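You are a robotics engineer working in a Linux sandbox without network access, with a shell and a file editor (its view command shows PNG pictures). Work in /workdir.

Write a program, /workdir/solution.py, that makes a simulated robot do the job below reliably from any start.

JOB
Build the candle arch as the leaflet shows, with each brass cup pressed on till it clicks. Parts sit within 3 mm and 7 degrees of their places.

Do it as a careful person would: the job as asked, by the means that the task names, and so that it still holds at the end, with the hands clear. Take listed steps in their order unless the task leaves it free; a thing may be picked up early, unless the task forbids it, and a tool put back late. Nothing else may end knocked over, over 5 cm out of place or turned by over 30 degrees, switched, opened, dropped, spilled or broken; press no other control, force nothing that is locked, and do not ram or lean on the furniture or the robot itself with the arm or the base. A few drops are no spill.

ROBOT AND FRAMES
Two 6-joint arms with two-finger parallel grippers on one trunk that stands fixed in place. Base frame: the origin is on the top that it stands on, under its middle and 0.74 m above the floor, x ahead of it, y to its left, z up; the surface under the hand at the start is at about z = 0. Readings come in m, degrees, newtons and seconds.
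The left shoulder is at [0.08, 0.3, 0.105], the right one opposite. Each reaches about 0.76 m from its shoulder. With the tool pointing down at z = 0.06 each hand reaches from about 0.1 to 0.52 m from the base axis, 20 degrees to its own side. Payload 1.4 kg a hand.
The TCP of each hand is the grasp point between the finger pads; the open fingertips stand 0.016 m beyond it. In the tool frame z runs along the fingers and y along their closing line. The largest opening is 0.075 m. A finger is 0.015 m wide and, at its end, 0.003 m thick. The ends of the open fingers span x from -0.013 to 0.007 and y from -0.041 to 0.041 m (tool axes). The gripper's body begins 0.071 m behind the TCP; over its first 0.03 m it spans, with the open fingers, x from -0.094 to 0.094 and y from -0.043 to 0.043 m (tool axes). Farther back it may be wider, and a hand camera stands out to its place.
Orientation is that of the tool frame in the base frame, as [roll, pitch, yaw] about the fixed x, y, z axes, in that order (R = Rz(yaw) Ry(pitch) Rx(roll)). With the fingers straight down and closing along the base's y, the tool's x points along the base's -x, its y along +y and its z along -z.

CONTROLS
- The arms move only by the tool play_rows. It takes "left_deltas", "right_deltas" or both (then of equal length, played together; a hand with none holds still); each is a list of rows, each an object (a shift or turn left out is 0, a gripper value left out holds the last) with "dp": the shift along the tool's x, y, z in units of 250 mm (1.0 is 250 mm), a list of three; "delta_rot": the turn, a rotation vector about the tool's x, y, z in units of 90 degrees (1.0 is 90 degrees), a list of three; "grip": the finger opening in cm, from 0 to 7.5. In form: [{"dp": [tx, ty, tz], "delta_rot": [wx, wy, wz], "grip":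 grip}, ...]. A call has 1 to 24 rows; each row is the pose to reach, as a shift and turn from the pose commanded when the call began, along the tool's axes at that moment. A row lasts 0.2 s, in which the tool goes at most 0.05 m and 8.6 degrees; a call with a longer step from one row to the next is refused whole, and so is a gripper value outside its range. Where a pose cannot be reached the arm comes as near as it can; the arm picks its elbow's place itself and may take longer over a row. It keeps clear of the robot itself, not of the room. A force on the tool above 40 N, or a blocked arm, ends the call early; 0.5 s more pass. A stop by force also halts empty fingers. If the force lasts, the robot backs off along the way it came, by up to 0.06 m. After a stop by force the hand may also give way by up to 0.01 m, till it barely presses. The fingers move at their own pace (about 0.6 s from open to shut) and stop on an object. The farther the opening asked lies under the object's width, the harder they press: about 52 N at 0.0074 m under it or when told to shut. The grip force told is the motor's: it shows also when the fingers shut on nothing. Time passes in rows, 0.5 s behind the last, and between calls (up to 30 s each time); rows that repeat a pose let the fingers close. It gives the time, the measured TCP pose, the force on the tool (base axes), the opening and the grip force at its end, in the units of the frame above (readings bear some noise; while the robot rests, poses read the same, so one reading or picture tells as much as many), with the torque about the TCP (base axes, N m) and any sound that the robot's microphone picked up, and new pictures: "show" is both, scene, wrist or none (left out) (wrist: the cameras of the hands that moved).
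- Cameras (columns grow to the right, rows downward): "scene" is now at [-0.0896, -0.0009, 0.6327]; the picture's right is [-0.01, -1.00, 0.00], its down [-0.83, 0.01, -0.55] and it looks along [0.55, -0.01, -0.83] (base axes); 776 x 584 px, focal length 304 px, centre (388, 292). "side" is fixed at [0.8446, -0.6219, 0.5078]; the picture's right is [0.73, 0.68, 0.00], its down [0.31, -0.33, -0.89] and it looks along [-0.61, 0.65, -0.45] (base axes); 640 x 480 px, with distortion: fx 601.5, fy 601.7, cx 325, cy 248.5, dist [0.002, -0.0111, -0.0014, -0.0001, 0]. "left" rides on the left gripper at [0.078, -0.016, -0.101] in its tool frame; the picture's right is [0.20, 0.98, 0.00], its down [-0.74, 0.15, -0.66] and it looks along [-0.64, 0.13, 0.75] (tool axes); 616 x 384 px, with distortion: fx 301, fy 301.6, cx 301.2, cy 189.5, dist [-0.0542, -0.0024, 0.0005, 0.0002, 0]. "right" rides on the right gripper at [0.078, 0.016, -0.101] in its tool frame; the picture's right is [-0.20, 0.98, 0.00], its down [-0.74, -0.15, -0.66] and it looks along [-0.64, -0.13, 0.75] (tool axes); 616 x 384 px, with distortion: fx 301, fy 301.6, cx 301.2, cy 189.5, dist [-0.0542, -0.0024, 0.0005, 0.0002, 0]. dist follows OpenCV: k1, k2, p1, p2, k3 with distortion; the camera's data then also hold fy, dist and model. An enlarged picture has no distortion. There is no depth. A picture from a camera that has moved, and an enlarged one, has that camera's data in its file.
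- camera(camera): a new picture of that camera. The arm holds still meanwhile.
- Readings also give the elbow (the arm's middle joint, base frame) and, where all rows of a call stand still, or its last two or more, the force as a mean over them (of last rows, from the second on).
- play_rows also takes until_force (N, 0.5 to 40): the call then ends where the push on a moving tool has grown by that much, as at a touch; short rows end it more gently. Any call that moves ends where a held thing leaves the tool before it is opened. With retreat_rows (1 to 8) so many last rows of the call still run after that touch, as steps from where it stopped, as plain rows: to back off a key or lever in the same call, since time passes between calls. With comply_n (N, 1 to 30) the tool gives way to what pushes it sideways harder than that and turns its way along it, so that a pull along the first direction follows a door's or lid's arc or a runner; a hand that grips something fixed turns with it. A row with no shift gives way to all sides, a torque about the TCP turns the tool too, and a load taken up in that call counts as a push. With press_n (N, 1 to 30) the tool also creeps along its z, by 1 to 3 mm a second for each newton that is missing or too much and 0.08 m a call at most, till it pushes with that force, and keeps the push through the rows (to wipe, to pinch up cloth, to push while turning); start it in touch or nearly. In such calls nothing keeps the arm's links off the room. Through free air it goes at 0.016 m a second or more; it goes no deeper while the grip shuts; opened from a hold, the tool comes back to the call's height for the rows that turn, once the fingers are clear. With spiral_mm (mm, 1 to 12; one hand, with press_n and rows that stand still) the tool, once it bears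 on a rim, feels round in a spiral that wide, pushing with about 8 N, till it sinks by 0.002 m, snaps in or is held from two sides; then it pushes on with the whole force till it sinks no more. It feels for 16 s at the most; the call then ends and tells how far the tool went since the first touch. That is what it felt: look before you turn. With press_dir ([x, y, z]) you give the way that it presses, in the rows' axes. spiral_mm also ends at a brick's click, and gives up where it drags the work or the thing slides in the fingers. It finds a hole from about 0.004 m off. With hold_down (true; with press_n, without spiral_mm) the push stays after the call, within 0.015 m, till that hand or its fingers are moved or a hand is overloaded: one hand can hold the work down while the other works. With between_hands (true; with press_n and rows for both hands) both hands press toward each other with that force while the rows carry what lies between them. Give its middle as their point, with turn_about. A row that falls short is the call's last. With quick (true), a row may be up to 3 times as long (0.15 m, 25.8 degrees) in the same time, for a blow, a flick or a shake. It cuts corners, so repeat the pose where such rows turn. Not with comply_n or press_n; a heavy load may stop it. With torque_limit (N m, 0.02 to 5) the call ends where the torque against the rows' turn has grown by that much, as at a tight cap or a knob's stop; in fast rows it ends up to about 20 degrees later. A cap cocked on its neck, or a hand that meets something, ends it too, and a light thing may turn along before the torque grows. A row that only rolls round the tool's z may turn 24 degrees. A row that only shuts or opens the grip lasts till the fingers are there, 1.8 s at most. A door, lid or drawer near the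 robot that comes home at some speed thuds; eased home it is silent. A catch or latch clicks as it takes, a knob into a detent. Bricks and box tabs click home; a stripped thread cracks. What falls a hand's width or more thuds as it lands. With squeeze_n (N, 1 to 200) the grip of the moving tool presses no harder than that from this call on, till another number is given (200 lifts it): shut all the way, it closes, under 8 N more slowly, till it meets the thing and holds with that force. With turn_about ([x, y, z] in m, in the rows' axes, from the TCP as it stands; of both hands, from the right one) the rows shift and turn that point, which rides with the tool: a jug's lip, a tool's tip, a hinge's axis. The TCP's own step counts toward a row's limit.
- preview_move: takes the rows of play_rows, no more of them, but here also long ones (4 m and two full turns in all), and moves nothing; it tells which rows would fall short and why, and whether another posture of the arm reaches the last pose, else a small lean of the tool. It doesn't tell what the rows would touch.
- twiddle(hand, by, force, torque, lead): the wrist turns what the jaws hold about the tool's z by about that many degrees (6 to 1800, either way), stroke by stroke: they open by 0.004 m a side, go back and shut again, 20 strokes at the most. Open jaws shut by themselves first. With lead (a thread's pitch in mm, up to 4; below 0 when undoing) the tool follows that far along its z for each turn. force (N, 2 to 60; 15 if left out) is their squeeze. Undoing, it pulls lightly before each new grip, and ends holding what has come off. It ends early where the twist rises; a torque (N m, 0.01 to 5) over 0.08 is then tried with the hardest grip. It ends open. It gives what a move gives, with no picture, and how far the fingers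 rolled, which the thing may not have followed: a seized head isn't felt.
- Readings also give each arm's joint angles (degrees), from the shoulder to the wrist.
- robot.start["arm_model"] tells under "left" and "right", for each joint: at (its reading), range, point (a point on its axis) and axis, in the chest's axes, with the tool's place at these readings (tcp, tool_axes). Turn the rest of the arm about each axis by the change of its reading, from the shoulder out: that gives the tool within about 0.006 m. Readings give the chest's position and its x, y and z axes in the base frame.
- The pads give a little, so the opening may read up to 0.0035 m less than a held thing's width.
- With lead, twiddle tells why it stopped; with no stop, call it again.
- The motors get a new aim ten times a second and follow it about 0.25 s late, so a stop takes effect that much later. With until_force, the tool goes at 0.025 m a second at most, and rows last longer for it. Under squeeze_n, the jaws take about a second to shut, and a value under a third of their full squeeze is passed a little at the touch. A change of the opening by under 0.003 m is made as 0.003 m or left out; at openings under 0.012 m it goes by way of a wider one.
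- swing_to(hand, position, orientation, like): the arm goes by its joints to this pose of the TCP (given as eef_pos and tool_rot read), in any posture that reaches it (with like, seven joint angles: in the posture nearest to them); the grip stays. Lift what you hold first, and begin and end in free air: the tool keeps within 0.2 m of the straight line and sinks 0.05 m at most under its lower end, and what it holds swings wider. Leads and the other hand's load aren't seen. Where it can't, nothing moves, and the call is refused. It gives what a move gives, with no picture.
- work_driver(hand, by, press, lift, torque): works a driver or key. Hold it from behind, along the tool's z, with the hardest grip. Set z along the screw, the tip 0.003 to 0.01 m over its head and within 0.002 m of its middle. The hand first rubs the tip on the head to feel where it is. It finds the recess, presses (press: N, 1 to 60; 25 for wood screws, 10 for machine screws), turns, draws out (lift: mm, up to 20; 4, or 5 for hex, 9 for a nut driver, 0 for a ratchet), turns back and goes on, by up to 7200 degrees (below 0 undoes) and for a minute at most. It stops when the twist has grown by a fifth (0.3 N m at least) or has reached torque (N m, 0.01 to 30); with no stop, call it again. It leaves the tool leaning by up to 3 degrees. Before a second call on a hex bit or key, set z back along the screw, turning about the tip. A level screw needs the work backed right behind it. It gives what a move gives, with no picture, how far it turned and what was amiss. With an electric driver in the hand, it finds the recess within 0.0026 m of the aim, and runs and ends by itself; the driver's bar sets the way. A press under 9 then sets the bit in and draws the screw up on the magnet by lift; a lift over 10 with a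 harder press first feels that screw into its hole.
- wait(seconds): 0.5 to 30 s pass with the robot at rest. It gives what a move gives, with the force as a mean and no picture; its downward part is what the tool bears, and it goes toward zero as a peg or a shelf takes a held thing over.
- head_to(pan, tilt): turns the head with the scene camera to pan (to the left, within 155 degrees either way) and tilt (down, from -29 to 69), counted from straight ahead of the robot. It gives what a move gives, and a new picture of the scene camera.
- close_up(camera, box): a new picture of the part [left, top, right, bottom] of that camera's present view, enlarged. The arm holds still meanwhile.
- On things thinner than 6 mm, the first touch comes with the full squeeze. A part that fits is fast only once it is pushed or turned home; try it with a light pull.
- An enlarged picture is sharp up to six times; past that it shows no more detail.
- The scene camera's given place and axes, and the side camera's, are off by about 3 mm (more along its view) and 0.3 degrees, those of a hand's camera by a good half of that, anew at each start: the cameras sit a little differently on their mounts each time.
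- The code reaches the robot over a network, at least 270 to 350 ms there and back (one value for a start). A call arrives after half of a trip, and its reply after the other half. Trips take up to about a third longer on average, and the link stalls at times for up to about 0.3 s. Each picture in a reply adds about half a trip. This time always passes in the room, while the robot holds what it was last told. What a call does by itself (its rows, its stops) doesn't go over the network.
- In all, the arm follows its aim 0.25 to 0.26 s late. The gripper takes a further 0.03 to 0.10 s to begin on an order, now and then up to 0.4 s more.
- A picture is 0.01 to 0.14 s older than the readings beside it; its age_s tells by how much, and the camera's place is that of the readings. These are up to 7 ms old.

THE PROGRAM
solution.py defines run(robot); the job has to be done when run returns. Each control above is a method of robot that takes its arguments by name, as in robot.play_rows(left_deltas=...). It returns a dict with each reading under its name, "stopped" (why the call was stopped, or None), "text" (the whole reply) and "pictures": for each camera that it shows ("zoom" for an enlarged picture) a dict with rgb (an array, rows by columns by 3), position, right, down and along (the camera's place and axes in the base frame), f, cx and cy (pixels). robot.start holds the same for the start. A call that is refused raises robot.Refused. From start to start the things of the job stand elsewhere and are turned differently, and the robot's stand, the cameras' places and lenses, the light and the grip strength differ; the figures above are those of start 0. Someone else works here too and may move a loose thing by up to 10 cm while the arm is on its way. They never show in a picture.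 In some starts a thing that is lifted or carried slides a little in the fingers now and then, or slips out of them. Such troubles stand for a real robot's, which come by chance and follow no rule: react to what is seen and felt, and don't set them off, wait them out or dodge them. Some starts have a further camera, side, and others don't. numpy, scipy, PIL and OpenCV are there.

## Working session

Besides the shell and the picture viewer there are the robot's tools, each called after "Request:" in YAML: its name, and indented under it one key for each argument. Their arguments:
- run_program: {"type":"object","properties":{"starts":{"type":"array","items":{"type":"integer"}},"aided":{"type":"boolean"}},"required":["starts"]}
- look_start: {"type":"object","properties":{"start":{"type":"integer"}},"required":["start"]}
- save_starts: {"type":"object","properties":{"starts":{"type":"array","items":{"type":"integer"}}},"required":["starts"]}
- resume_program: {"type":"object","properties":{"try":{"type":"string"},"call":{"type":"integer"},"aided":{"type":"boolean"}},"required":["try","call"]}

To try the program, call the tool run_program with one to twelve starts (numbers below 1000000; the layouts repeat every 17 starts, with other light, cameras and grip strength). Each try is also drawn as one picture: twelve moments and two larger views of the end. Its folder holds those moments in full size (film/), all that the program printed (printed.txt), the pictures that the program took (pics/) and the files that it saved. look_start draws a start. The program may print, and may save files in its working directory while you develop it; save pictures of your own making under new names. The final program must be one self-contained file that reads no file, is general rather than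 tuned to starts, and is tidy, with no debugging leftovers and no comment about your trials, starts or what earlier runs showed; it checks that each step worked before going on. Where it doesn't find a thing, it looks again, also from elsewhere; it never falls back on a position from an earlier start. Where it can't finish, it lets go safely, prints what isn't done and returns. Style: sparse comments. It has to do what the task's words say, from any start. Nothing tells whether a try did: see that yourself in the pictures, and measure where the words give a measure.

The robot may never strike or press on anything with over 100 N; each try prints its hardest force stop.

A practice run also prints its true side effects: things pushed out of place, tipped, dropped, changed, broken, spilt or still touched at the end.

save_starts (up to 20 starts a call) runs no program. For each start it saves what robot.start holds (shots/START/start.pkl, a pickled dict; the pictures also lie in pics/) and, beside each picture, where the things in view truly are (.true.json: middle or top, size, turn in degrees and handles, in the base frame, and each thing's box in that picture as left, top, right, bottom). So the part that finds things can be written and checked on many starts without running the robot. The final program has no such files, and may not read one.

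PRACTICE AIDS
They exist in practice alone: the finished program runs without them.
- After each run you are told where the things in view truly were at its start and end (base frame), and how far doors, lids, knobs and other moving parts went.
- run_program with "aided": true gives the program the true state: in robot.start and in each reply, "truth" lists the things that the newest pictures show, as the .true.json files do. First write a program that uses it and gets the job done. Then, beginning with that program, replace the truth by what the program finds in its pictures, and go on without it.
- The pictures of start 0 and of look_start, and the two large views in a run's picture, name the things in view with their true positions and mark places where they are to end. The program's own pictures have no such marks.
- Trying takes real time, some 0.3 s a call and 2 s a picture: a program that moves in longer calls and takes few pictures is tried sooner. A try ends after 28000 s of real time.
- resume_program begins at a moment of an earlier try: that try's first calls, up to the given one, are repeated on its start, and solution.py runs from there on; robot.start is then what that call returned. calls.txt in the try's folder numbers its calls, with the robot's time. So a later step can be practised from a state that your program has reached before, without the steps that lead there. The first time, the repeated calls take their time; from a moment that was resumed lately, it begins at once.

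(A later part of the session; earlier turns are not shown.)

```bash
cd /workdir; cat dev/src/80_job.py
```

```text
# ---------------------------------------------------------------- the job

NUDGES = (0, 0), (0, 0), (2.5, 0), (-2.5, 0), (0, 2), (0, -2)


class Seat:
    """Where a part belongs: `depth` mm deep in the foot, or in the part of the seat below."""

    def __init__(self, shape, place, depth, below):
        self.shape, self.place, self.depth, self.below = shape, place, depth, below
        self.part, self.clicked, self.presses = None, False, 0

    @property
    def owner(self):
        return self.below.part if isinstance(self.below, Seat) else self.below

    @property
    def pose(self):
        return self.owner.pose @ self.place

    @property
    def wants_press(self):
        return self.shape is CUP and not self.clicked and self.presses < 4

    def take(self, part):
        """Takes a part for its own, if that stands in it."""
        local = inverse(self.pose) @ part.pose
        askew = len(self.shape.spins) == 2 and abs(local[1, 0]) > .15
        if part.shape is self.shape and norm(point(local)[:2]) < 3 and abs(local[2, 3]) < 2.8 and lean(local) < 6 * DEG and not askew:
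            part.put(self.place, wobble(.3, .3, 1.2, 0), self.owner)
            part.sunk, self.part = self.depth * (self.shape is not CUP), part


def seats_on(foot):
    """The seats in the leaflet's order."""
    plates = [Seat(shape, shift(x, y, FOOT_TOP - 14), 14, foot) for shape, (x, y) in zip((STAR, HEART, HEART), SLOTS)]
    columns = [Seat(shape, shift(x, y, FOOT_TOP - 16), 16, foot) for shape, (x, y) in zip((SHORT, SHORT, MEDIUM, MEDIUM, TALL), HOLES)]
    cups = [Seat(CUP, shift(z=seat.shape.height - 7), 7, seat) for seat in columns]
    return plates + columns + cups + [Seat(CANDLE, shift(z=SAUCER_TOP), 16.5, seat) for seat in cups]


def viewpoints(arm, target, wishes, things):
    """Joint angles for looking at the target from above all parts, near each wish of (bearing, tilt, roll)."""
    bearing, tilt, roll, distance = grid(range(-100, 101, 10), range(-20, 46, 8), range(-40, 41, 10), range(200, 420, 25))
    x, y, _ = target - point(arm.home)
    sight = point(arm.eye) + distance[:, None] * (arm.eye[:3, :3] @ unit(np.array([0, -.3, 1])))
    tool = shift(*target) @ turn(Z, np.arctan2(y, x) + bearing * DEG) @ turn(Y, -tilt * DEG) @ turn(X, roll * DEG)
    tool = tool @ DOWN @ shift(*-sight.T)
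    q, balls = arm.angles(tool), arm.hand_balls(OPEN)
    free = np.flatnonzero((arm.margin(q) > 4) & (carry(tool, balls[:, :3])[..., 2].min(1) > 145))
    free = free[arm.room(q[free], balls, things) > 35] if len(free) else free
    costs = [(bearing - b) ** 2 / 400 + ((tilt - t) ** 2 + (roll - r) ** 2) / 144 + (distance - 230) ** 2 / 1600 for b, t, r in wishes]
    return [q[k] for k in dict.fromkeys(free[cost[free].argmin()] for cost in costs if len(free))]


class Job:
    def __init__(self, robot):
        self.robot = robot
        self.arms = [Arm(robot, 'left', 1), Arm(robot, 'right', -1)]
        self.world = World(self.arms)
        self.foot = self.world.fixtures[FOOT]
        self.seats = seats_on(self.foot)
        self.head, self.scene = wobble(3.5, 5, .35, .35), None
        self.calibrated, self.attempt = False, None

    def loose(self):
        seated = [seat.part for seat in self.seats]
        return [part for part in self.world.parts if part not in seated]

    def go(self, arm, q):
        for other in self.arms:
            if other is not arm:
                self.park(other)
        return travel(arm, q, self.world.obstacles())

    def approach(self, arm, tool, near):
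        """Takes the arm near a pose for its tool. If the step fails, that pose will be shunned."""
        self.attempt, q = (arm, tool), arm.angles(near)
        if arm.margin(q) < -1 or not self.go(arm, q):
            raise Trouble(f'the {arm.hand} arm finds no free way')

    def park(self, arm):
        """Takes an arm out of the way, but with a load not off the table."""
        q = overhead([80 * DEG * arm.side]) if arm.load else arm.parked
        if not self.scene:
            arm.play(arm.paced(legs(arm.goal, overhead(arm.goal), q, q)))
        elif abs(arm.read - q).max() > 12 * DEG:
            travel(arm, q, self.world.obstacles(), anyway=True)

    # ------------------------------------------------------------ looking

    def head_view(self, picture):
        cover = self.world.robot + [limb for arm in self.arms for limb in arm.body]
        return View(picture, np.eye(4), Unknown(0, 0, 3, .08 * DEG, .08 * DEG, 0), Body(camera_pose(picture), self.head), cover)

    def zoom(self, at, half):
        """The head camera's view around a place, enlarged."""
        half = half * self.scene.size / self.scene.size[0]
        middle = np.clip(self.scene.project([at])[0], half, self.scene.size - half)
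        box = np.r_[middle - half, middle + half].astype(int).tolist()
        return self.head_view(self.robot.close_up(camera='scene', box=box)['pictures']['zoom'])

    def scan(self):
        """Finds the fixtures with the head camera, if need be from other angles. Gives enlarged views of the table."""
        for arm in self.arms:
            self.park(arm)
        tiles = []
        for pan, tilt in (0, 57), (25, 52), (-25, 52), (0, 62):
            self.scene = self.head_view(self.robot.head_to(pan=pan, tilt=tilt)['pictures']['scene'])
            tiles += [self.zoom((270, y, 20), .38 * self.scene.f) for y in (400, 0, -400)]
            self.world.find_fixtures(self.scene, tiles)
            if not pan and not self.world.lost():
                return tiles
        if self.foot in self.world.lost():
            raise Trouble('the foot cannot be found')
        return tiles

    def hand_views(self, arm, target, wishes):
        arm.opening = OPEN
        return [arm.look() for q in viewpoints(arm, target, wishes, self.world.obstacles()) if self.go(arm, q)]

    def views_of(self, at, wishes):
        return self.hand_views(self.arms[int(at[1] < 0)], at, wishes)

    def survey(self):
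        """Finds all things and how each arm's readings are off."""
        world, views = self.world, self.scan()
        marks = [thing for thing in world.fixtures.values() if thing.shape.flat and thing not in world.lost()]
        unknowns, fingers = [self.head] + [thing.error for thing in marks], []
        Fit(views, marks + world.parts, unknowns, world.things).refine(2, 1)
        for arm in self.arms:
            tray = min(marks[1:] or marks, key=lambda thing: norm(thing.middle - point(arm.home)))
            side = arm.side
            seen = self.hand_views(arm, tray.middle, [(70 * side, 5, 0), (0, 0, 0), (-70 * side, 5, 0)])
            seen += self.hand_views(arm, self.foot.middle, [(-70 * side, 5, -20), (0, 30, 0), (20, 0, 25), (75 * side, 5, 0)])
            seen = calibrate(arm, seen, marks + world.parts, world.things)
            if len(seen) < 3:
                raise Trouble(f'the {arm.hand} camera does not show what is expected')
            views += seen
            unknowns += [unknown for view in seen for unknown in view.unknowns]
            fingers += [finger for view in seen for finger in view.cover[:2]]
        fit = Fit(views, marks + world.parts + fingers, unknowns, world.things).refine(3, 2, 1.2, .8)
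        print('stock', np.round([fit.share(part) for part in world.parts], 2))  #dbg
        world.parts = [part for part in world.parts if not fit.denies(part) and part.parent in marks]
        self.calibrated = True
        self.search(views, sure=True)

    def review(self):
        """Checks that all things are where they are thought to be, and finds those that are not."""
        world, views = self.world, self.scan()

        def denied(part):
            fit = Fit(closest(views, part.middle), [part], [part.error], world.things).refine(2.5, 1.5)
            print('review', part.shape.name, part.middle.round(), [(round(fit.share(part, view), 2), len(fit.hits(part, view))) for view in fit.views])  #dbg
            return fit.denies(part)
        for part in list(world.parts):
            if not part.parent:
                part.expect(wobble(1.5, 0, 0, 2))
            if part.parent in world.lost():
                world.forget(part)
            elif denied(part):
                views += self.placed(self.views_of(part.middle, [(0, 0, 0)]))
                if denied(part):
                    world.forget(part)
        for seat in self.seats:
            if seat.part not in world.parts or seat.owner is None:
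                world.forget(seat.part)
                seat.part = None
        self.search(views, sure=False)

    def placed(self, views):
        """Corrects the poses of hand views by the fixtures in them."""
        marks = [thing for thing in self.world.fixtures.values() if thing.shape.flat]
        for view in views:
            Fit([view], marks, [view.parent.error], self.world.things).refine(4, 2, 1)
        return views

    def search(self, views, sure):
        """Finds the missing parts, looking closer at doubtful ones, and all over the table if need be."""
        world, sweep = self.world, [np.array([x, y, 15.]) for y in (-480, -240, 0, 240, 480) for x in (150, 420)]
        known, looked, views = list(world.parts), [], views + [self.scene]
        for _ in range(5):
            doubtful = self.find(views)
            doubtful += [part.middle for part in self.loose() if part not in known and not sure or world.surplus(part)]
            targets = [at for k, at in enumerate(doubtful) if all(norm(at - other) > 30 for other in looked + doubtful[:k])]
            wishes = [(-45, 0, 0), (45, 0, 0)]
            if not targets and world.missing():
                targets, sweep, wishes = sweep, [], [(0, 0, 0)]
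            print('search: missing', [shape.name for shape in world.missing()], 'looks at', np.round(targets).tolist())  #dbg
            if not targets:
                return
            for at in sorted(targets, key=lambda at: at[1]):
                views += self.placed(self.views_of(at, wishes))
            looked += targets if len(wishes) > 1 else []
            for part in self.loose():
                if world.surplus(part) or part not in known and any(norm(part.middle - at) < 30 for at in targets):
                    world.forget(part)
        self.find(views)

    def find(self, views):
        """Adds the missing parts that the views show, to their seats if they stand in them. Gives the doubtful places."""
        def empty():
            return [seat for seat in self.seats if seat.owner and not seat.part]
        seats = empty()
        doubtful = self.world.find_parts(views, seats)
        for seat in seats:
            for part in self.loose():
                seat.take(part)
        return doubtful if empty() == seats else self.find(views)

    def align(self, arm, at, part=None, errors=()):
        """Fits a part and what stands around a place to a view from the hand and one from the head.

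        The part is sought with the first of the errors; with the second only if that fits clearly better.
        """
        world, views = self.world, [arm.look(), self.zoom(at, 72)]
        things = [thing for thing in world.things if thing is not part and thing.shape.colour != 'other'
                  and norm(thing.middle - at) < 100 + thing.shape.size]
        for thing in things:
            if not thing.parent:
                thing.expect(wobble(1.5, 0, 0, .4))
        unknowns = [arm.posture.error, views[1].error] + [unknown for thing in things for unknown in thing.unknowns]
        Fit(views, things, unknowns, world.things + [part] * bool(part)).refine(4, 2.5)
        if part:
            body, (near, far) = arm.hold if part is arm.load else part, errors
            body.expect(near)
            fit = Fit(views, [part], [near], world.things).refine(4, 2.5, 1.5, 1)
            close, in_both = fit.share(), all(len(fit.hits(view=view)) > 15 for view in views)
            body.error = far
            wide = Fit(views, [part], [far], world.things).search(5, 2.5).refine(3, 2, 1.5, 1).share()
            print('  near', round(close, 2), (near.value / (1, 1, 1, DEG, DEG, DEG)).round(1), 'far', round(wide, 2), (far.value / (1, 1, 1, DEG, DEG, DEG)).round(1))  #dbg
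            if wide < close + (.05 if in_both else .2):
                body.error = near
            things, unknowns = things + [part], unknowns + [body.error]
        fit = Fit(views, things, unknowns, world.things).refine(1.5, 1, .7)
        if hasattr(self.robot, 'snap'): self.robot.snap(self, arm, fit, part)  #dbg
        if part and part.shape in COLUMNS:
            other = Thing(part.shape, part.local @ REVERSED[part.shape], parent=part.parent, sunk=max(0, part.sunk - 9))
            pegs = Fit(views, [other], [], [thing for thing in world.things if thing is not part]).refine(1).share(colour='beech')
            if pegs > max(.45, fit.share(part, colour='beech') + .15):
                part.put(other.base, parent=part.parent)
                raise Trouble('a column is the other way round')
        return fit

    def check_hold(self, arm, at):
        """Sees how the held part sits in the fingers, also after it has slid."""
        spin = .8 * DEG * (len(arm.load.shape.spins) == 2)
        return self.align(arm, at, arm.load, (Unknown(2, .6, 2.5, .8 * DEG, 3 * DEG, spin), Unknown(3.5, .6, 7, .8 * DEG, 10 * DEG, spin)))

    # ------------------------------------------------------------ handling

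    def seize(self, arm, part, tool, width, back):
        """Shuts the fingers on a part. Gives the tool's pose for that, as the last look has it."""
        name, grasp, arm.width, arm.back = part.shape.name, inverse(part.pose) @ tool, width, back
        spares = np.linspace(SPARE / 2, SPARE, 4)
        q = arm.angles(tool @ shift(z=[[0], [-back / 2]]))
        room = arm.room(np.repeat(q, 4, 1), arm.hand_balls(width + spares), self.world.obstacles(part)).min(0)
        arm.opening = width + spares[(np.minimum(room, spares / 2) + spares / 100).argmax()]
        self.approach(arm, tool, tool @ shift(z=-back))
        before = part.middle  #dbg
        if part in self.loose():
            spin = len(part.shape.spins) == 2 or lean(part.pose) > .15
            fit = self.align(arm, part.middle, part, (wobble(1.5, .5, 1, 3 * spin), wobble(6, 1, 3, 12 * spin)))
        else:
            fit = self.align(arm, part.middle)
        print('seize', name, part.middle.round(1), 'moved', (part.middle - before).round(1), 'share', [round(fit.share(part, view), 2) for view in fit.views], 'q', (arm.read / DEG).round(), 'open', arm.opening - width)  #dbg
        if fit.denies(part):
            self.world.forget(part)
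            raise Trouble(f'the {name} is not where it was')
        tool = part.pose @ grasp
        arm.settle(tool @ shift(z=-back), 1.5)
        if arm.glide(tool @ shift(z=-6), 5, until_force=16) and norm(offset(arm.tool, tool)[:3]) > 11:
            raise Trouble(f'the fingers met something on the way to the {name}')
        arm.settle(tool, 1.2)
        reached = arm.tool
        arm.grip(0)
        print('  gap', round(arm.gap, 1), 'miss', point(inverse(reached) @ tool).round(1), 'force', arm.force)  #dbg
        if abs(arm.gap + 1.6 - width) > 2.5:
            self.world.forget(part)
            raise Trouble(f'the fingers missed the {name}')
        return point(inverse(reached) @ tool)

    def pick(self, arm, part, grasps, g, tool):
        x, _, z = self.seize(arm, part, tool, grasps.width[g], grasps.back[g])
        self.world.forget(part)
        pinch = Body(shift(x, 0, z) @ inverse(grasps.tool[g]) @ grasps.pinch[g], parent=arm.posture)
        arm.hold = Body(np.eye(4), parent=pinch)
        arm.load = Thing(part.shape, inverse(grasps.pinch[g]), parent=arm.hold)
        arm.rise(LIFT)

    def let_go(self, arm):
        """Opens the fingers and draws them back."""
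        arm.load = None
        arm.grip(arm.width + 4)
        arm.grip(arm.width + SPARE)
        arm.rebase()
        away = arm.tool @ shift(z=-arm.back)
        if arm.margin(arm.angles(away)) > -1:
            arm.glide(away)
        else:
            arm.rise(LIFT)

    def leave(self, arm, pose, sunk=0):
        """Lets go of the held part, and sees how it has come to rest near that pose."""
        part = Thing(arm.load.shape, pose, sunk=sunk)
        self.world.parts.append(part)
        self.let_go(arm)
        spin = len(part.shape.spins) == 2 or lean(pose) > .15
        fit = self.align(arm, part.middle, part, (wobble(1, 1.5, 2, 2 * spin), wobble(3, 4, 6, 8 * spin)))
        print('  left', [round(fit.share(part, view), 2) for view in fit.views], round(fit.share(part, colour='beech'), 2), (part.error.value / (1, 1, 1, DEG, DEG, DEG)).round(1), 'foot', self.foot.error.value[:2].round(1))  #dbg
        if fit.denies(part):
            self.world.forget(part)
            raise Trouble(f'the {part.shape.name} did not stay where it was put')
        if part.shape in COLUMNS and sunk:
            def support(shape):
                column = Thing(shape, part.pose, sunk=sunk)
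                others = [thing for thing in self.world.things if thing is not part]
                return (Fit(fit.views, [column], [], others).refine(1).hits() - .3).sum() + 8 * (shape is part.shape)
            print('  lengths', [round(support(shape)) for shape in COLUMNS])  #dbg
            part.shape = max(COLUMNS, key=support)
        return part

    def insert(self, arm, seat, spin):
        name = seat.shape.name

        def over(height, ahead=0, aside=0):
            sight = turn(Z, heading(inverse(seat.pose) @ arm.tool @ arm.eye, Z))
            return seat.pose @ shift(*point(sight, ahead, aside, height)) @ spin @ inverse(arm.in_hand)

        def height():
            return point(inverse(seat.pose) @ arm.tool @ arm.in_hand)[2]

        def aim():
            fit = self.check_hold(arm, point(seat.pose, z=seat.depth + 20))
            print('aim', name, 'share', [[round(fit.share(t, view), 2) for view in fit.views] for t in (arm.load, seat.owner, self.foot)], 'hold', (arm.hold.error.value / (1, 1, 1, DEG, DEG, DEG)).round(1), 'foot', self.foot.error.value[:2].round(1), 'at', point(inverse(seat.pose) @ arm.tool @ arm.in_hand).round(1), 'q', (arm.read / DEG).round())  #dbg
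            for thing in (seat.owner, arm.load):
                if fit.denies(thing):
                    raise Trouble(f'the {thing.shape.name} is not where it was')
            q = arm.angles(np.array([over(0), over(seat.depth)]))
            if arm.margin(q).min() < -.5 or arm.room(q, arm.hand_balls(arm.width), self.world.obstacles()).min() < -3:
                raise Trouble(f'the {name} sits badly in the fingers')

        def lower(goal, force, pace=1.5):
            stopped = arm.glide(raised(arm.frames(arm.goal)[-1], goal - height()), pace, until_force=force)
            print('  lowered', goal, force, stopped, point(inverse(seat.pose) @ arm.tool @ arm.in_hand).round(1), arm.force)  #dbg
            return stopped

        def goes_in():
            arm.rebase()
            if seat.shape is CUP:
                for _ in range(3):
                    if height() < 3.5 or lower(2.5, 3, 1):
                        break
                if height() > 4:
                    return False
                lower(-1.5, 4, 1)
                return True
            for force in (5, 9):
                if height() > seat.depth - 4:
                    lower(seat.depth - 7, force)
            for force in (7, 10):
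                if seat.depth - 4 > height() > 1.5:
                    lower(-4, force, 2.5)
            return height() < 6
        self.approach(arm, over(0), over(LIFT))
        aim()
        for nudge in NUDGES:
            arm.settle(over(seat.depth + 9), 1.2)
            aim()
            arm.settle(over(seat.depth + 3, *nudge), .7)
            print('  above', point(inverse(seat.pose) @ arm.tool @ arm.in_hand).round(1), arm.force)  #dbg
            if goes_in():
                break
            arm.rise(seat.depth + 9 - height())
        else:
            raise Trouble(f'the {name} does not go in')
        if hasattr(type(self.robot), 'cycle'): self.robot.cycle(self, arm, seat, over, height, goes_in, aim)  #dbg
        seat.clicked, seat.presses, arm.clicked = False, 0, False
        part = self.leave(arm, seat.pose @ spin, seat.depth * (seat.shape is not CUP))
        seat.take(part)
        if not seat.part:
            self.world.forget(part)
            raise Trouble(f'the {name} does not sit right')
        seat.clicked = arm.clicked

    def fasten(self, seat):
        """Grips a cup on its peg, with the fingertips just over its saucer, and presses until it clicks."""
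        grasps = Grasps(self.world, self.arms, CUP)
        costs, tools = grasps.table(seat.part.pose, seat.part)
        costs[:, grasps.pinch[:, 2, 3] < SAUCER_TOP] = np.inf
        a, g = np.unravel_index(costs.argmin(), costs.shape)
        if not np.isfinite(costs[a, g]):
            raise Trouble('a cup is out of reach')
        arm, tips = self.arms[a], carry(grasps.tool[g], FINGER_ENDS)[:, 2].min()
        arm.clicked = False
        try:
            self.seize(arm, seat.part, raised(tools[a, g], SAUCER_TOP + 3.2 - tips), grasps.width[g], grasps.back[g])
            start = arm.tool
            for force in range(12, 61, 6):
                if arm.clicked or abs(arm.force[2]) > 33 + 4 * seat.presses or norm(offset(start, arm.tool)[:2]) > 6:
                    break
                arm.press(force, point(seat.pose))
                print('  press', force, offset(start, arm.tool)[:3].round(1), arm.force)  #dbg
            arm.press(0, point(seat.pose))
            self.let_go(arm)
        finally:
            seat.clicked, seat.presses = arm.clicked, seat.presses + 1
        if seat.wants_press:
            raise Trouble('a cup did not click')

    def put_down(self, arm, pose):
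        tool = pose @ inverse(arm.in_hand)
        height = next((height for height in (100, 70) if arm.margin(arm.angles(raised(tool, height))) > 1), LIFT)
        self.approach(arm, tool, raised(tool, height))
        seen = not self.check_hold(arm, point(raised(pose, height), z=20)).denies(arm.load)
        tool = pose @ inverse(arm.in_hand)
        if arm.margin(arm.angles(tool)) < -1:
            raise Trouble(f'the {arm.load.shape.name} sits badly in the fingers')
        if not arm.glide(raised(tool, 10 if seen else LIFT), 5, until_force=14):
            arm.glide(raised(tool, -6), 1.5, until_force=4)
        print('put down', (offset(pose, arm.tool @ arm.in_hand) / (1, 1, 1, DEG, DEG, DEG)).round(1), point(pose).round(), round(lean(pose) / DEG), arm.force)  #dbg
        return self.leave(arm, pose)

    def move(self, parts, seat=None):
        """Brings the handiest of the parts into the seat, or else to a free spot."""
        grasps = Grasps(self.world, self.arms, parts[0].shape)
        goal = seat and seat.pose
        planner = Planner(grasps, goal)
        for _ in range(4):
            costs, tools = zip(*(grasps.table(part.pose, part) for part in parts))
            k, a, g, direct, pose = planner.best(np.array(costs))
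            self.pick(self.arms[a], parts[k], grasps, g, tools[k][a, g])
            if direct:
                return self.insert(self.arms[a], seat, inverse(goal) @ pose)
            parts = [self.put_down(self.arms[a], pose)]
            if not seat:
                return
        raise Trouble(f'the {seat.shape.name} cannot be gripped as its seat needs')

    def free_hands(self):
        """Lifts the hands clear, and puts down what they still hold."""
        reading = self.robot.wait(seconds=1.5)
        for arm in self.arms:
            arm.reading = reading
            arm.rebase()
            if arm.load and arm.gap < arm.width - 6:
                arm.load = None
            if not arm.load and not arm.opening:
                arm.grip(arm.gap + SPARE)
            if self.scene and arm.tool[2, 3] < 220 and abs(arm.read[0]) < 120 * DEG:
                arm.rise(LIFT)
        for a, arm in enumerate(self.arms):
            if arm.load:
                self.scan()
                grasps = Grasps(self.world, self.arms, arm.load.shape)
                grasps.only(inverse(arm.in_hand), arm.width, arm.back)
                first = np.where(np.arange(2) == a, 0, np.inf)[None, :, None]
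                self.put_down(arm, Planner(grasps, None).best(first)[-1])

    def assemble(self):
        for seat in self.seats:
            if not seat.part:
                for part in self.loose():
                    if (abs(point(inverse(self.foot.pose), *part.middle)[:2]) < FOOT.solids[0][1][:2]).all():
                        self.move([part], seat if part.shape is seat.shape and not seat.part else None)
            if not seat.part:
                parts = [part for part in self.loose() if part.shape is seat.shape]
                if not parts:
                    raise Trouble(f'a {seat.shape.name} cannot be found')
                self.move(parts, seat)
            if seat.wants_press:
                self.fasten(seat)

    def left_to_do(self):
        return [f'{"pressing" if seat.part else "placing"} a {seat.shape.name}' for seat in self.seats
                if not seat.part or seat.shape is CUP and not seat.clicked]

    def build(self):
        """Works on, with a fresh look after each trouble, until the arch is seen complete or nothing gets any further."""
        least, setbacks = len(self.seats), 0
        while setbacks < 8:
            try:
                self.free_hands()
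                self.review() if self.calibrated else self.survey()
                if all(seat.part and not seat.wants_press for seat in self.seats):
                    return
                self.assemble()
            except Trouble as trouble:
                print(f'Trying again, since {trouble}.')
                if self.attempt:
                    self.attempt[0].failures.append(self.attempt[1])
            left, self.attempt = len(self.left_to_do()), None
            least, setbacks = min(least, left), 0 if left < least else setbacks + 1

    def finish(self):
        """Leaves both hands empty and out of the way."""
        with suppress(Trouble):
            self.free_hands()
        for arm in self.arms:
            if arm.load:
                with suppress(Trouble):
                    arm.rebase()
                    arm.glide(raised(arm.tool, -carry(arm.tool @ arm.in_hand, arm.load.shape.points)[:, 2].min()), 5, until_force=6)
            with suppress(Trouble):
                if arm.load:
                    self.let_go(arm)
                self.park(arm)


def run(robot):
    job = Job(robot)
    job.build()
    job.finish()
    print('Not done: ' + ', '.join(job.left_to_do()) if job.left_to_do() else 'The candle arch is built.')
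```

```bash
cd /workdir; cat dev/src/10_base.py dev/src/50_arm.py
```

```text
"""Builds the candle arch. Lengths are in mm, angles in radians, poses are 4x4 matrices."""
from contextlib import suppress

import cv2
import numpy as np
from scipy.spatial.transform import Rotation

DEG = np.pi / 180
X, Y, Z = range(3)


class Trouble(Exception):
    """A step that did not work out."""


# ---------------------------------------------------------------- poses

def turn(axis, angle):
    angle = np.asarray(angle, float)
    pose = np.tile(np.eye(4), angle.shape + (1, 1))
    i, j = (axis + 1) % 3, (axis + 2) % 3
    pose[..., i, i] = pose[..., j, j] = np.cos(angle)
    pose[..., j, i] = np.sin(angle)
    pose[..., i, j] = -np.sin(angle)
    return pose


def shift(x=0, y=0, z=0):
    place = np.stack(np.broadcast_arrays(x, y, z), -1)
    pose = np.tile(np.eye(4), place.shape[:-1] + (1, 1))
    pose[..., :3, 3] = place
    return pose


def frame(axes, place):
    pose = shift(*place)
    u, _, v = np.linalg.svd(axes)
    pose[:3, :3] = u @ v
    return pose


def inverse(pose):
    return np.linalg.inv(pose)


def carry(pose, points):
    return np.asarray(points) @ np.swapaxes(pose[..., :3, :3], -1, -2) + pose[..., None, :3, 3]


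def point(pose, x=0, y=0, z=0):
    return pose[..., :3, :] @ np.array([x, y, z, 1.])


def nudged(pose, step):
    """The pose shifted by step[:3] and turned by step[3:] about its own origin, in outer axes."""
    pose = pose.copy()
    pose[:3, :3] = cv2.Rodrigues(np.array(step[3:], float))[0] @ pose[:3, :3]
    pose[:3, 3] += step[:3]
    return pose


def offset(a, b):
    """The step that nudges pose a to pose b."""
    spin = Rotation.from_matrix(b[..., :3, :3] @ np.swapaxes(a[..., :3, :3], -1, -2)).as_rotvec()
    return np.concatenate([b[..., :3, 3] - a[..., :3, 3], spin], -1)


def norm(v):
    return np.linalg.norm(v, axis=-1)


def unit(v):
    return v / (norm(v)[..., None] + 1e-12)


def grid(*axes):
    return [a.ravel() for a in np.meshgrid(*axes, indexing='ij')]


def heading(pose, axis=X):
    return np.arctan2(pose[..., 1, axis], pose[..., 0, axis])


def lean(pose):
    return np.arccos(np.clip(pose[..., 2, 2], -1, 1))


def raised(pose, height):
    return shift(z=height) @ pose


# ---------------------------------------------------------------- kinematics, in the frame of an arm's base

JOINT_AXES = (Z, Y, Y, Y, Z, X)
LINKS = ((0, 0, 0), (20, 0, 104.9), (0, 0, 264), (245, 0, 60), (74, 0, 0), (0, 0, 0))
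FLANGE = shift(166.3, 0, -44) @ turn(Y, 90 * DEG)
LIMITS = np.array([[-147, -87, -68, -88, -88, -118], [147, 117, 83, 88, 88, 118]]) * DEG
DOWN = turn(Y, np.pi)


def chain(q):
    """Frames of the six joints and of the tool."""
    frames, pose = [], np.eye(4)
    for j, link in enumerate(LINKS):
        pose = pose @ shift(*link) @ turn(JOINT_AXES[j], q[..., j])
        frames.append(pose)
    return frames + [pose @ FLANGE]


def solve(tool):
    """Joint angles for tool poses; nan where the wrist is out of reach."""
    wrist = tool @ inverse(FLANGE)
    x, y, z = np.moveaxis(wrist[..., :3, 3], -1, 0)
    yaw = np.arctan2(y, x)
    w = turn(Z, -yaw) @ wrist
    pitch = np.arctan2(-w[..., 2, 0], w[..., 0, 0])
    out = np.hypot(x, y) - LINKS[1][0] - LINKS[4][0] * np.cos(pitch)
    up = z - LINKS[1][2] + LINKS[4][0] * np.sin(pitch)
    upper, fore, span = LINKS[2][2], np.hypot(LINKS[3][0], LINKS[3][2]), np.hypot(out, up)
    with np.errstate(invalid='ignore'):
        shoulder = np.arctan2(out, up) - np.arccos((upper ** 2 + span ** 2 - fore ** 2) / (2 * upper * span))
        elbow = np.arccos((span ** 2 - upper ** 2 - fore ** 2) / (2 * upper * fore))
    elbow = elbow - np.arctan2(LINKS[3][0], LINKS[3][2])
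    return np.stack([yaw, shoulder, elbow, pitch - shoulder - elbow, np.arcsin(np.clip(w[..., 1, 0], -1, 1)),
                     np.arctan2(-w[..., 1, 2], w[..., 1, 1])], -1)


def jacobian(frames, at):
    """How a point on the tool moves with each joint."""
    return np.array([np.cross(f[:3, axis], at - f[:3, 3]) for f, axis in zip(frames, JOINT_AXES)]).T
# ---------------------------------------------------------------- arms

OPEN = 75
GAIN = np.array([1, 1, 1, 1, .985, 1])
STIFFNESS = np.array([330, 300, 350, 28, 15, 15]) * 1000
SLACK = np.array([.03, .08, .06, .15, .16, .16]) * DEG
FINGER_BALLS = np.array([(x, thick / 2, z, thick / 2) for z, thick, back, count in (
    (14.5, 3, -7, 3), (7, 3.6, -12, 3), (-1, 4.6, -19, 3), (-10, 6.5, -27, 3), (-21, 10, -37, 3), (-33, 15, -49, 3), (-50, 22, -65, 3))
    for x in np.linspace(7 - thick / 2, back + thick / 2, count)])
FINGER_ENDS = (7, 0, 15.5), (-5, 0, 15.5)
PALM_BALLS = np.array([(x, y, -83, 18) for x in (-80, -56, -32, -8) for y in (-29, 0, 29)] + [(-44, 0, -125, 34)])
LIMB_BALLS = ((1, [(0, 0, 264, 50)]), (2, [(60, 0, 60, 42), (150, 0, 60, 38), (245, 0, 60, 44)]), (4, [(0, 0, 0, 40), (0, 0, 52, 38)]))


def camera_pose(picture):
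    return frame(np.c_[picture['right'], picture['down'], picture['along']], np.array(picture['position']) * 1000)


class Posture(Body):
    """The tool of an arm at one reading."""

    def __init__(self, arm):
        super().__init__(None, Unknown(*np.array([.1, .12, .12, .25, .2, .15]) * DEG), arm.stand)
        self.read, self.zero, self.known_for = arm.read, arm.zero, None

    @property
    def local(self):
        q = self.read * GAIN + self.zero.value + self.error.value
        if not np.array_equal(q, self.known_for):
            self.known_for, self.base = q, chain(q)[-1]
        return self.base

    @property
    def unknowns(self):
        return [self.zero] + super().unknowns


class Arm:
    """One arm. Its angles q are as read; its poses are corrected by what the pictures have told."""

    def __init__(self, robot, hand, side):
        self.robot, self.hand, self.side, self.reading = robot, hand, side, robot.start
        self.home = shift(60, 300 * side)
        self.stand = Body(nudged(self.home, (0, 0, 0, 0, -DEG, 0)), Unknown(12, 2.5, 2, .25 * DEG, .5 * DEG, .05 * DEG))
        self.zero = Unknown(*np.array([.4, .7, .4, 2.8, 1.5, 3.2]) * DEG)
        self.mount = wobble(1.8, 1.8, .15, .15)
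        self.eye = inverse(self.home @ chain(self.read)[-1]) @ camera_pose(robot.start['pictures'][hand])
        self.goal, self.slack, self.push = self.read, np.zeros(6), np.zeros(6)
        self.posture, self.opening = Posture(self), OPEN
        self.load = self.hold = self.width = self.back = None
        self.clicked, self.failures = False, []
        self.parked = np.array([135 * side, 15, -30, 80, 0, 0]) * DEG
        self.neighbour = Thing(UPPER_ARM, shift(60, -300 * side) @ chain(self.parked * (-1, 1, 1, 1, 1, 1))[1])

    @property
    def read(self):
        axes = Rotation.from_euler('xyz', self.reading[f'{self.hand}_tool_rot'], degrees=True).as_matrix()
        return solve(inverse(self.home) @ frame(axes, np.array(self.reading[f'{self.hand}_eef_pos']) * 1000))

    @property
    def gap(self):
        return self.reading[f'{self.hand}_finger_gap'] * 1000

    @property
    def force(self):
        return np.array(self.reading[f'{self.hand}_wrist_force'])

    @property
    def tool(self):
        return self.frames(self.read)[-1]

    @property
    def in_hand(self):
        return inverse(self.posture.pose) @ self.load.pose

    @property
    def fingers(self):
        return [Thing(finger, shift(y=side * self.gap / 2), parent=self.posture) for side, finger in FINGERS.items()]

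    @property
    def body(self):
        frames = self.frames(self.read)
        limbs = (UPPER_ARM, 1), (FOREARM, 2), (WRIST, 4), (PALM, 6), (CAMERAS[self.side], 6)
        return [Thing(shape, frames[j]) for shape, j in limbs] + [Thing(f.shape, frames[6] @ f.base) for f in self.fingers]

    def frames(self, q):
        stand = self.stand.pose
        return [stand @ f for f in chain(q * GAIN + self.zero.value + self.posture.error.value)]

    def angles(self, tool):
        return (solve(inverse(self.stand.pose) @ tool) - self.zero.value - self.posture.error.value) / GAIN

    def margin(self, q):
        """Degrees to the nearest joint limit."""
        spare = np.minimum(q + np.minimum(self.zero.value, 0) - LIMITS[0], LIMITS[1] - q - np.maximum(self.zero.value, 0))
        return np.nan_to_num(spare.min(-1) / DEG, nan=-90)

    def hand_balls(self, opening):
        """Balls that fill the hand, in the tool frame, for one or more openings."""
        fingers = FINGER_BALLS + np.multiply.outer(opening, [[0, .5, 0, 0]])
        camera = [(x, -x / 5 * self.side, -110, radius) for x, radius in ((85, 21), (52, 10), (25, 10))]
        rest = np.broadcast_to(np.vstack([PALM_BALLS, camera]), fingers.shape[:-2] + (len(PALM_BALLS) + 3, 4))
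        return np.concatenate([fingers, fingers * (1, -1, 1, 1), rest], -2)

    def room(self, q, balls, things):
        """How clear the arm and the balls on its tool are of the things, the table and its own upper arm."""
        frames = self.frames(q)
        hand = carry_balls(frames[-1], balls)
        whole = np.concatenate([hand] + [carry_balls(frames[j], np.array(limb, float)) for j, limb in LIMB_BALLS], -2)
        x, y, z = np.moveaxis(carry(inverse(frames[1]), hand[..., :3]), -1, 0)
        own = np.sqrt(x ** 2 + y ** 2 + (z - np.clip(z, 0, 264)) ** 2) - 45 - hand[..., 3]
        return np.minimum.reduce([clearance(whole, things + [self.neighbour]), own.min(-1), 2 * (whole[..., 2] - whole[..., 3]).min(-1)])

    def rows(self, goals, last_push):
        """Rows to the goals, each a little beyond, to overcome the joints' friction."""
        back, rows = inverse(chain(self.goal + self.slack + self.push)[-1]), []
        for goal, push in zip(goals, np.linspace(self.push, last_push, len(goals) + 1)[1:]):
            self.slack = np.clip(self.slack + 10 * (goal - self.goal), -SLACK, SLACK)
            self.goal, self.push = goal, push
            step = offset(np.eye(4), back @ chain(goal + self.slack + push)[-1])
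            rows.append({'dp': (step[:3] / 250).tolist(), 'delta_rot': (step[3:] / (90 * DEG)).tolist(), 'grip': self.opening / 10})
        return rows

    def play(self, goals, push=np.zeros(6), until_force=None):
        """Moves through the goals. Tells whether a touch that was asked for ended the move."""
        options = {'until_force': until_force} if until_force else {}
        for k in range(0, len(goals), 24):
            try:
                self.reading = self.robot.play_rows(**{f'{self.hand}_deltas': self.rows(goals[k:k + 24], push)}, **options)
            except self.robot.Refused as why:
                self.rebase()
                raise Trouble(f'a move was refused: {why}')
            stopped = self.reading['stopped']
            self.clicked |= any(sound in self.reading.get('heard', '') for sound in ('snap', 'click'))
            if self.reading.get('heard') or stopped and 'as was asked' not in stopped: print('  !!', self.reading.get('heard'), stopped)  #dbg
            if stopped:
                self.rebase()
            if self.load and self.gap < self.width - 6:
                raise Trouble(f'the {self.load.shape.name} left the fingers')
            if stopped and not until_force:
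                raise Trouble(f'the {self.hand} arm was stopped: {stopped}')
            if stopped:
                return True
        return False

    def rebase(self):
        """Takes the reading for the commanded pose, as holds in free air and after a stop."""
        self.goal, self.push = self.read, np.zeros(6)

    def paced(self, fine, pace=42):
        """Picks goals from a fine path, at most `pace` mm apart."""
        poses = chain(fine)[-1]
        step = offset(poses[:-1], poses[1:])
        spent = np.r_[0, np.cumsum(np.maximum(norm(step[:, :3]) / pace, norm(step[:, 3:]) / (7 * DEG)) + 1e-9)]
        marks = np.linspace(0, spent[-1], int(np.ceil(spent[-1])) + 1)[1:]
        return np.column_stack([np.interp(marks, spent, angle) for angle in fine.T])

    def glide(self, tool, pace=12, until_force=None):
        """Moves the tool in a straight line."""
        start = self.frames(self.goal)[-1]
        fine = self.angles(np.array([nudged(start, share * offset(start, tool)) for share in np.linspace(0, 1, 12)]))
        if self.margin(fine[-1]) < -1 or np.isnan(fine).any():
            raise Trouble('a pose is out of reach')
        return self.play(self.paced(fine, pace), until_force=until_force)

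    def settle(self, tool, within=.8):
        """Brings the tool to a pose in free air, correcting what the soft joints leave over."""
        for _ in range(4):
            self.rebase()
            self.glide(tool)
            miss = offset(self.tool, tool)
            if norm(miss[:2]) < within and abs(miss[2]) < 1.5 * within:
                return
        if norm(miss[:3]) > 4:
            raise Trouble(f'the {self.hand} hand does not get to its place')

    def rise(self, height):
        """Lifts the tool, as far as the joints allow."""
        self.rebase()
        tools = raised(self.tool, np.arange(5, height + 1, 5.))
        tools = tools[np.logical_and.accumulate(self.margin(self.angles(tools)) > -.5)]
        if len(tools):
            self.glide(tools[-1])

    def grip(self, opening):
        self.opening = min(opening, OPEN)
        try:
            self.play([self.goal] * 2)
        except Trouble:
            # A jolt halts the fingers.
            self.play([self.goal] * 2)

    def press(self, force, at):
        """Presses down at a point, by leading each joint as far as it will give."""
        push = jacobian(self.frames(self.goal), at)[2] * -force / STIFFNESS
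        self.play([self.goal] * (2 + int(abs(push - self.push).max() / DEG)), push)

    def look(self):
        picture = self.robot.camera(camera=self.hand)['pictures'][self.hand]
        if not np.array_equal(self.posture.read, self.read):
            self.posture = Posture(self)
        if self.load:
            self.hold.parent.parent = self.posture
        return View(picture, self.eye, self.mount, self.posture, self.fingers + [Thing(PALM, np.eye(4), parent=self.posture)])
```

```bash
cd /workdir; cat dev/wrapper.py dev/rec2.py dev/exp_cycle.py dev/exp_hop.py dev/build.py; cat dev/src/70_plan.py
```

```text
import sys,traceback
sys.path.insert(0,'/workdir/dev')
import arch,rec2
def run(robot):
    dev=rec2.start(robot)
    try: arch.run(dev)
    except Exception:
        t=traceback.format_exc();open('crash.txt','w').write(t);print('CRASH',dev.n,*[l for l in t.splitlines() if '^^' not in l][-3:],sep='\n')
# dev robot: records calls, dumps the job's state before each align, draws overlays, compares with the truth
import pickle,os,cv2,numpy as np,builtins
from rec import Rec
import tools as T,arch as A
from arch import *
A.View.__getstate__=lambda s:{k:v for k,v in s.__dict__.items() if k not in('rgb','light','maps')}
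class Dev(Rec):
    k=0;truth=[]
    def __reduce__(s): return (int,())
    def __getattr__(s,n):
        if n.startswith('__'): raise AttributeError
        f=Rec.__getattr__(s,n)
        def call(**kw):
            r=f(**kw)
            if r.get('truth'): s.truth=(r['truth']+s.truth)[:len(r['truth'])+(len(s.last) if n=='close_up' and s.was=='camera' else 0)];s.last=r['truth']
            s.was=n
            return r
        return call
    def dump(s,tag,*x):
        os.makedirs('st',exist_ok=True)
        for a in x[0].arms: a.reading={k:v for k,v in a.reading.items() if k!='pictures'}
        pickle.dump(x,open(f'st/{s.n:04d}_{tag}.pkl','wb'))
    def snap(s,job,arm,fit,part):
        a,b=T.overlay(fit.views[0],fit.scene,1.5),T.overlay(fit.views[1],fit.scene,1)
        cv2.imwrite(f'fit_c{s.n}.jpg',np.hstack([a,b[:576]]),[cv2.IMWRITE_JPEG_QUALITY,88])
        A.print(f'    [fit c{s.n}]',compare(job,arm,part,s.truth))
def compare(job,arm,part,truth):
    F=[t for t in truth if 'foot' in t['name']]
    if part is None or not F: return ''
    H=44 if part.shape is CANDLE else part.shape.height/2;c=point(part.pose,z=H)+np.array(F[0]['centre'])*1000-point(job.foot.pose,z=14)
    C=[t for t in truth if T.NAMES[t['name']] is part.shape and norm(np.array(t['centre'])*1000-c)<25]
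    if not C: return ''
    t=min(C,key=lambda t:norm(np.array(t['centre'])*1000-c))
    return f"true-est {((np.array(t['centre'])*1000-c)@turn(Z,heading(arm.tool,Y)-np.pi/2)[:3,:3]).round(1)} tilt {t['tilt']} est {round(lean(part.pose)/DEG)}"
def start(robot):
    np.set_printoptions(suppress=True,linewidth=200,legacy='1.25')
    dev=Dev(robot);f=open('dbg.txt','w',buffering=1)
    def log(*a):
        builtins.print(f'c{dev.n}',*a,file=f)
        if str(a[0]).startswith(('Trying','Not done','The candle')): builtins.print(f'c{dev.n}',*a)
    A.print=log
    for name in('align','review','survey'):
        def wrap(g,name=name):
            def h(s,*a):
                dev.dump(name,s,*a);return g(s,*a)
            return h
        setattr(A.Job,name,wrap(getattr(A.Job,name)))
    return dev
import sys,traceback
sys.path.insert(0,'/workdir/dev')
import arch,rec2,numpy as np
from arch import *
R=np.random.default_rng()
def cycle(s,job,arm,seat,over,height,goes_in,aim):
    if seat.shape is not CUP: return
    for k in range(14):
        load=arm.load;home=over(.7);arm.load=None
        arm.grip(arm.width+4);arm.grip(arm.width+8);arm.settle(home,1.5);arm.grip(0);arm.load=load
        arm.rise(17)
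        if k%3==2: arm.settle(over(16),1.2);aim()
        off=R.normal(size=2)*1.2
        for j in range(6):
            arm.settle(over(10,*off),.7)
            arch.print('CYC',k,j,off.round(1),point(inverse(seat.pose)@arm.tool@arm.in_hand).round(1))
            if goes_in(): break
            arch.print('BLOCKED');arm.rise(16-height());arm.settle(over(16),1.2);aim();off=np.array(NUDGES[j])
        else: raise Trouble('cycle failed')
def run(robot):
    rec2.Dev.cycle=cycle
    dev=rec2.start(robot)
    job=Job(dev)
    job.seats=job.seats[3:13]
    try:
        job.survey();job.assemble();job.finish()
    except Exception:
        t=traceback.format_exc();open('crash.txt','w').write(t);print('CRASH',dev.n,*[l for l in t.splitlines() if '^^' not in l][-2:],sep='\n')
import sys,traceback,pickle,builtins
sys.path.insert(0,'/workdir/dev')
import arch,rec2,tools,numpy as np
from arch import *
R=np.random.default_rng()
DUMP='/workdir/runs/022_start153/st/0208_align.pkl'
ORDER=(0,2,4)
N=45
WAIT=25
def cols(r):
    T=r.get('truth',[]);return np.array([[*np.array(x['centre'])*1000,x['yaw']] for x in T if 'column' in x['name'] or 'foot' in x['name']])
def run(robot):
    dev=rec2.start(robot)
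    job,arm,*_=pickle.load(open(DUMP,'rb'))
    job.robot=dev
    for a in job.arms: a.robot=dev;a.reading=robot.start
    seats=[s for s in job.seats if s.shape is CUP]
    grasps=Grasps(job.world,job.arms,CUP);grasps.only(inverse(arm.in_hand),arm.width,arm.back)
    a=job.arms.index(arm);memo={};P=arch.print
    try:
        for k in range(N):
            i=ORDER[k%len(ORDER)];seat=seats[i]
            if i not in memo:
                c,tools_=grasps.table(seat.pose);spin=inverse(seat.pose)@tools_[a,0]@arm.in_hand
                spin=turn(Z,heading(spin))
            else: spin,arm.posture.error.value=memo[i][0],memo[i][1].copy()
            extra=turn(Z,R.uniform(-15,15)*DEG)
            over=lambda h,x=0,y=0: seat.pose@shift(x,y,h)@spin@extra@inverse(arm.in_hand)
            height=lambda: point(inverse(seat.pose)@arm.tool@arm.in_hand)[2]
            if k:
                top=135-point(seat.pose)[2]
                arm.rebase();arm.glide(raised(arm.tool,135-point(arm.tool@arm.in_hand)[2]),25);
                if WAIT:
                    q=arm.goal.copy();away=overhead([50*DEG]);arm.play(arm.paced(legs(q,hoisted(q,13*DEG),away,away)));dev.wait(seconds=WAIT);q=arm.angles(over(top));arm.play(arm.paced(legs(away,away,hoisted(q,13*DEG),q)))
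                else: arm.glide(over(top),35)
            for j in range(4):
                if i not in memo or j:
                    arm.settle(over(16),1.2);job.check_hold(arm,point(seat.pose,z=27));memo[i]=spin,arm.posture.error.value.copy()
                arm.settle(over(10),.8)
                before=cols(arm.reading);at=point(inverse(seat.pose)@arm.tool@arm.in_hand).round(1)
                arm.rebase();arm.glide(raised(arm.tool,-1-height()),2,until_force=5)
                after=cols(arm.reading);h=height()
                d=after-before if after.shape==before.shape else np.zeros((1,4))
                P('HOP',k,i,j,at,round(h,1),arm.force,arm.reading.get('heard',''),abs(d[:,:3]).max().round(),d[:,3].round().tolist(),arm.reading['time'])
                if abs(d[:,:3]).max()>5:
                    builtins.print('JOLT at',k,i,j,at,round(h,1));builtins.print(d.round());arm.rise(30);return
                if h<4.5: break
                arm.rise(16-h)
        builtins.print('no jolt in',N)
    except Exception:
        t=traceback.format_exc();open('crash.txt','w').write(t);builtins.print('CRASH',dev.n,*[l for l in t.splitlines() if '^^' not in l][-3:],sep='\n')
import glob,sys
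src='\n\n'.join(open(f).read().rstrip('\n')+'\n' for f in sorted(glob.glob('/workdir/dev/src/*.py')))
open('/workdir/dev/arch.py','w').write(src)
if 'final' in sys.argv:
    src=''.join(l for l in src.splitlines(True) if '#dbg' not in l)
    open('/workdir/solution.py','w').write(src)
print(src.count('\n'),'lines')
# ---------------------------------------------------------------- planning

LIFT, SPARE, RELAY = 42, 12, 12


class Grasps:
    """The ways to hold a shape: poses of the tool in the part's frame, each for any of the shape's spins."""

    def __init__(self, world, arms, shape):
        choice, tilt, depth = grid(range(len(shape.grips)), np.arange(-172.5, 181, 7.5) * DEG, (10, 13))
        height, width, spin = np.array(shape.grips, float)[choice].T
        pinch = shift(z=height) @ turn(Z, spin * DEG)
        tool = pinch @ turn(Y, -tilt) @ DOWN @ shift(1, 0, -depth)
        part = [Thing(shape, np.eye(4))]
        balls = carry_balls(tool, arms[0].hand_balls(width + SPARE))
        fits = (clearance(balls, part) > 1.5) & (clearance(balls[:, 2 * len(FINGER_BALLS):], part) > 8)
        self.world, self.arms, self.shape = world, arms, shape
        self.pinch, self.tool, self.width = pinch[fits], tool[fits], width[fits]
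        self.cost = (.7 * choice + 5 * (spin > 0) + .5 * (depth > 10) + (np.sin(tilt) / .6) ** 2)[fits]
        self.back = np.maximum(35, shape.height - height + 24)[fits]

    def only(self, tool, width, back):
        self.tool, self.width, self.back, self.cost = tool[None], np.array([width]), np.array([back]), np.zeros(1)

    def table(self, pose, part=None):
        """For each arm and grasp of a part at this pose: the cost, and the tool's pose at the best spin."""
        tools = pose @ self.shape.spins @ self.tool[:, None]
        costs = np.array([self.costs(arm, tools, self.world.obstacles(part)) for arm in self.arms])
        return costs.min(2) + self.cost / 2, tools[np.arange(len(tools)), costs.argmin(2)]

    def costs(self, arm, tools, things):
        costs = np.full(tools.shape[:2], np.inf)
        g, s = np.nonzero(tools[..., 2, 2] < -.3)
        keep = arm.margin(arm.angles(tools[g, s])) > 1.5
        g, s = g[keep], s[keep]
        tool, back = tools[g, s], self.back[g]
        q = arm.angles(np.array([tool, tool @ shift(z=-back / 2), tool @ shift(z=-back), raised(tool, LIFT / 2), raised(tool, LIFT)]))
        margin = arm.margin(q).min(0)
        keep = margin > 1
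        if keep.any():
            g, s, q, margin, tool = g[keep], s[keep], q[:, keep], margin[keep], tool[keep]
            room = np.minimum(arm.room(q[:3], arm.hand_balls(self.width[g] + SPARE / 2), things).min(0),
                              arm.room(q[3:], arm.hand_balls(self.width[g]), things).min(0))
            cost = 6 / margin + .6 * (q[0, :, 4] ** 2 + q[0, :, 5] ** 2 / 2) + (tool[:, 2, 1] / .3) ** 2
            cost += (np.maximum(0, abs(q[..., 2]).max(0) / DEG - 42) / 9) ** 2 + (np.maximum(0, 11 - room) / 2) ** 2
            for failed in arm.failures:
                cost += 5 * np.exp(-(offset(tool, failed) ** 2 / np.repeat([20, 20 * DEG], 3) ** 2).sum(1))
            costs[g, s] = np.where(room > -2, cost, np.inf)
        return costs


class Planner:
    """Finds how to bring a part to a pose, if need be by putting it down and gripping anew. With no pose, any free spot will do."""

    def __init__(self, grasps, goal):
        self.grasps, self.world = grasps, grasps.world
        self.seat, self.stops, self.rests = None if goal is None else grasps.table(goal), [], list(grasps.shape.rests)
        if goal is None:
            self.widen()

    def free_spots(self):
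        spots = np.column_stack(grid(np.arange(150, 480, 20.), np.arange(-440, 441, 20.), [20], [0]))
        room = clearance(spots[:, None], self.world.obstacles(), 75) - abs(spots[:, 1]) / 25
        chosen = []
        for k in np.argsort(-room):
            if room[k] > 25 and len(chosen) < 10 and all(norm(spots[k] - spot) > 70 for spot in chosen):
                chosen.append(spots[k])
        return chosen

    def widen(self):
        """Adds the places where the part could be put down in one more way."""
        shape, tilt = self.grasps.shape, self.rests.pop(0)
        yaws = np.arange(8 if tilt else 4 if len(shape.spins) == 2 else 1) * 45 * DEG
        for x, y, _, _ in self.free_spots():
            self.stops += map(self.grasps.table, self.world.resting(shape, np.array([(x, y, yaw, tilt, 0) for yaw in yaws])))

    def onward(self):
        """For each arm and grasp: what is left to pay, and the stop to go to next, or -1 for the goal."""
        stops = np.reshape([costs for costs, _ in self.stops], (-1, 2, len(self.grasps.cost)))
        if self.seat is None:
            return stops.min(0), stops.argmin(0)
        left = direct = self.seat[0]
        for _ in range(3):
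            options = np.concatenate([[direct], stops + (stops + left).min((1, 2), keepdims=True) + RELAY])
            left = options.min(0)
        return left, options.argmin(0) - 1

    def best(self, first):
        """Given the cost of starting with each (part, arm, grasp): the best of them, and where it takes the part."""
        while True:
            left, stop = self.onward()
            total = first + left
            if not self.rests or total.min() < (4 if self.stops else 1.5) * RELAY:
                break
            self.widen()
        if not np.isfinite(total.min()):
            raise Trouble(f'there is no way to bring a {self.grasps.shape.name} to its place')
        part, a, g = np.unravel_index(total.argmin(), total.shape)
        print('plan', self.grasps.shape.name, self.grasps.arms[a].hand, g, 'cost', total.min().round(1), 'relay' if stop[a, g] >= 0 else 'direct')  #dbg
        _, tools = self.stops[stop[a, g]] if stop[a, g] >= 0 else self.seat
        return part, a, g, stop[a, g] < 0, tools[a, g] @ inverse(self.grasps.tool[g])


def hoisted(q, angle):
    """The arm drawn up about its shoulder."""
    q = q - (0, angle, 0, 0, 0, 0)
    q[3] = max(q[3], min(q[3] + angle, 80 * DEG))
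    return q


def overhead(q):
    return np.array([q[0], -10 * DEG, 0, 75 * DEG, 0, 0])


def legs(*corners):
    return np.vstack([np.linspace(a, b, count) for a, b, count in zip(corners, corners[1:], (10, 36, 10))])


def travel(arm, goal, things, anyway=False):
    """Takes the arm to the joint angles over all things, slowly where it is near them. Tells whether there was a free way."""
    arm.rebase()
    balls = arm.hand_balls(arm.gap)
    if arm.load:
        balls = np.vstack([balls, carry_balls(arm.in_hand, arm.load.shape.balls)])
    ups, downs = ([hoisted(q, angle * DEG) for angle in (0, 6, 13, 22, 35)] + [overhead(q)] for q in (arm.goal, goal))
    paths = np.array([legs(arm.goal, up, down, goal) for up in ups for down in downs])
    room, tools = arm.room(paths, balls, things), arm.frames(paths)[-1]
    at, low = tools[..., :3, 3], carry(tools, balls[:, :3])[..., 2].min(-1)
    away = [at - at[:, :1], at - at[:, -1:]]
    wanted = np.minimum(30, np.minimum(room[:, :1] + norm(away[0]) / 5, room[:, -1:] + norm(away[1]) / 5))
    height = np.minimum(125, np.minimum(low[:, :1] + norm(away[0][..., :2]), low[:, -1:] + norm(away[1][..., :2])))
    cost = (wanted - room).max(1) + (height - low).max(1) / 8 + abs(np.diff(paths, axis=1)).sum((1, 2))
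    cost += 100 * (arm.margin(paths).min(1) < min(0, arm.margin(arm.goal), arm.margin(goal)) - .1)
    k = cost.argmin()
    if room[k].min() < 8: print('    travel', arm.hand, k, room[k, [0, -1]].round(), room[k].min().round(), cost[k].round(1))  #dbg
    if room[k].min() < min(3, room[k, 0], room[k, -1]) - 3 and not anyway:
        return False
    arm.play(arm.paced(paths[k], np.clip(1.1 * room[k, 1:], 12, 40)))
    return True
```

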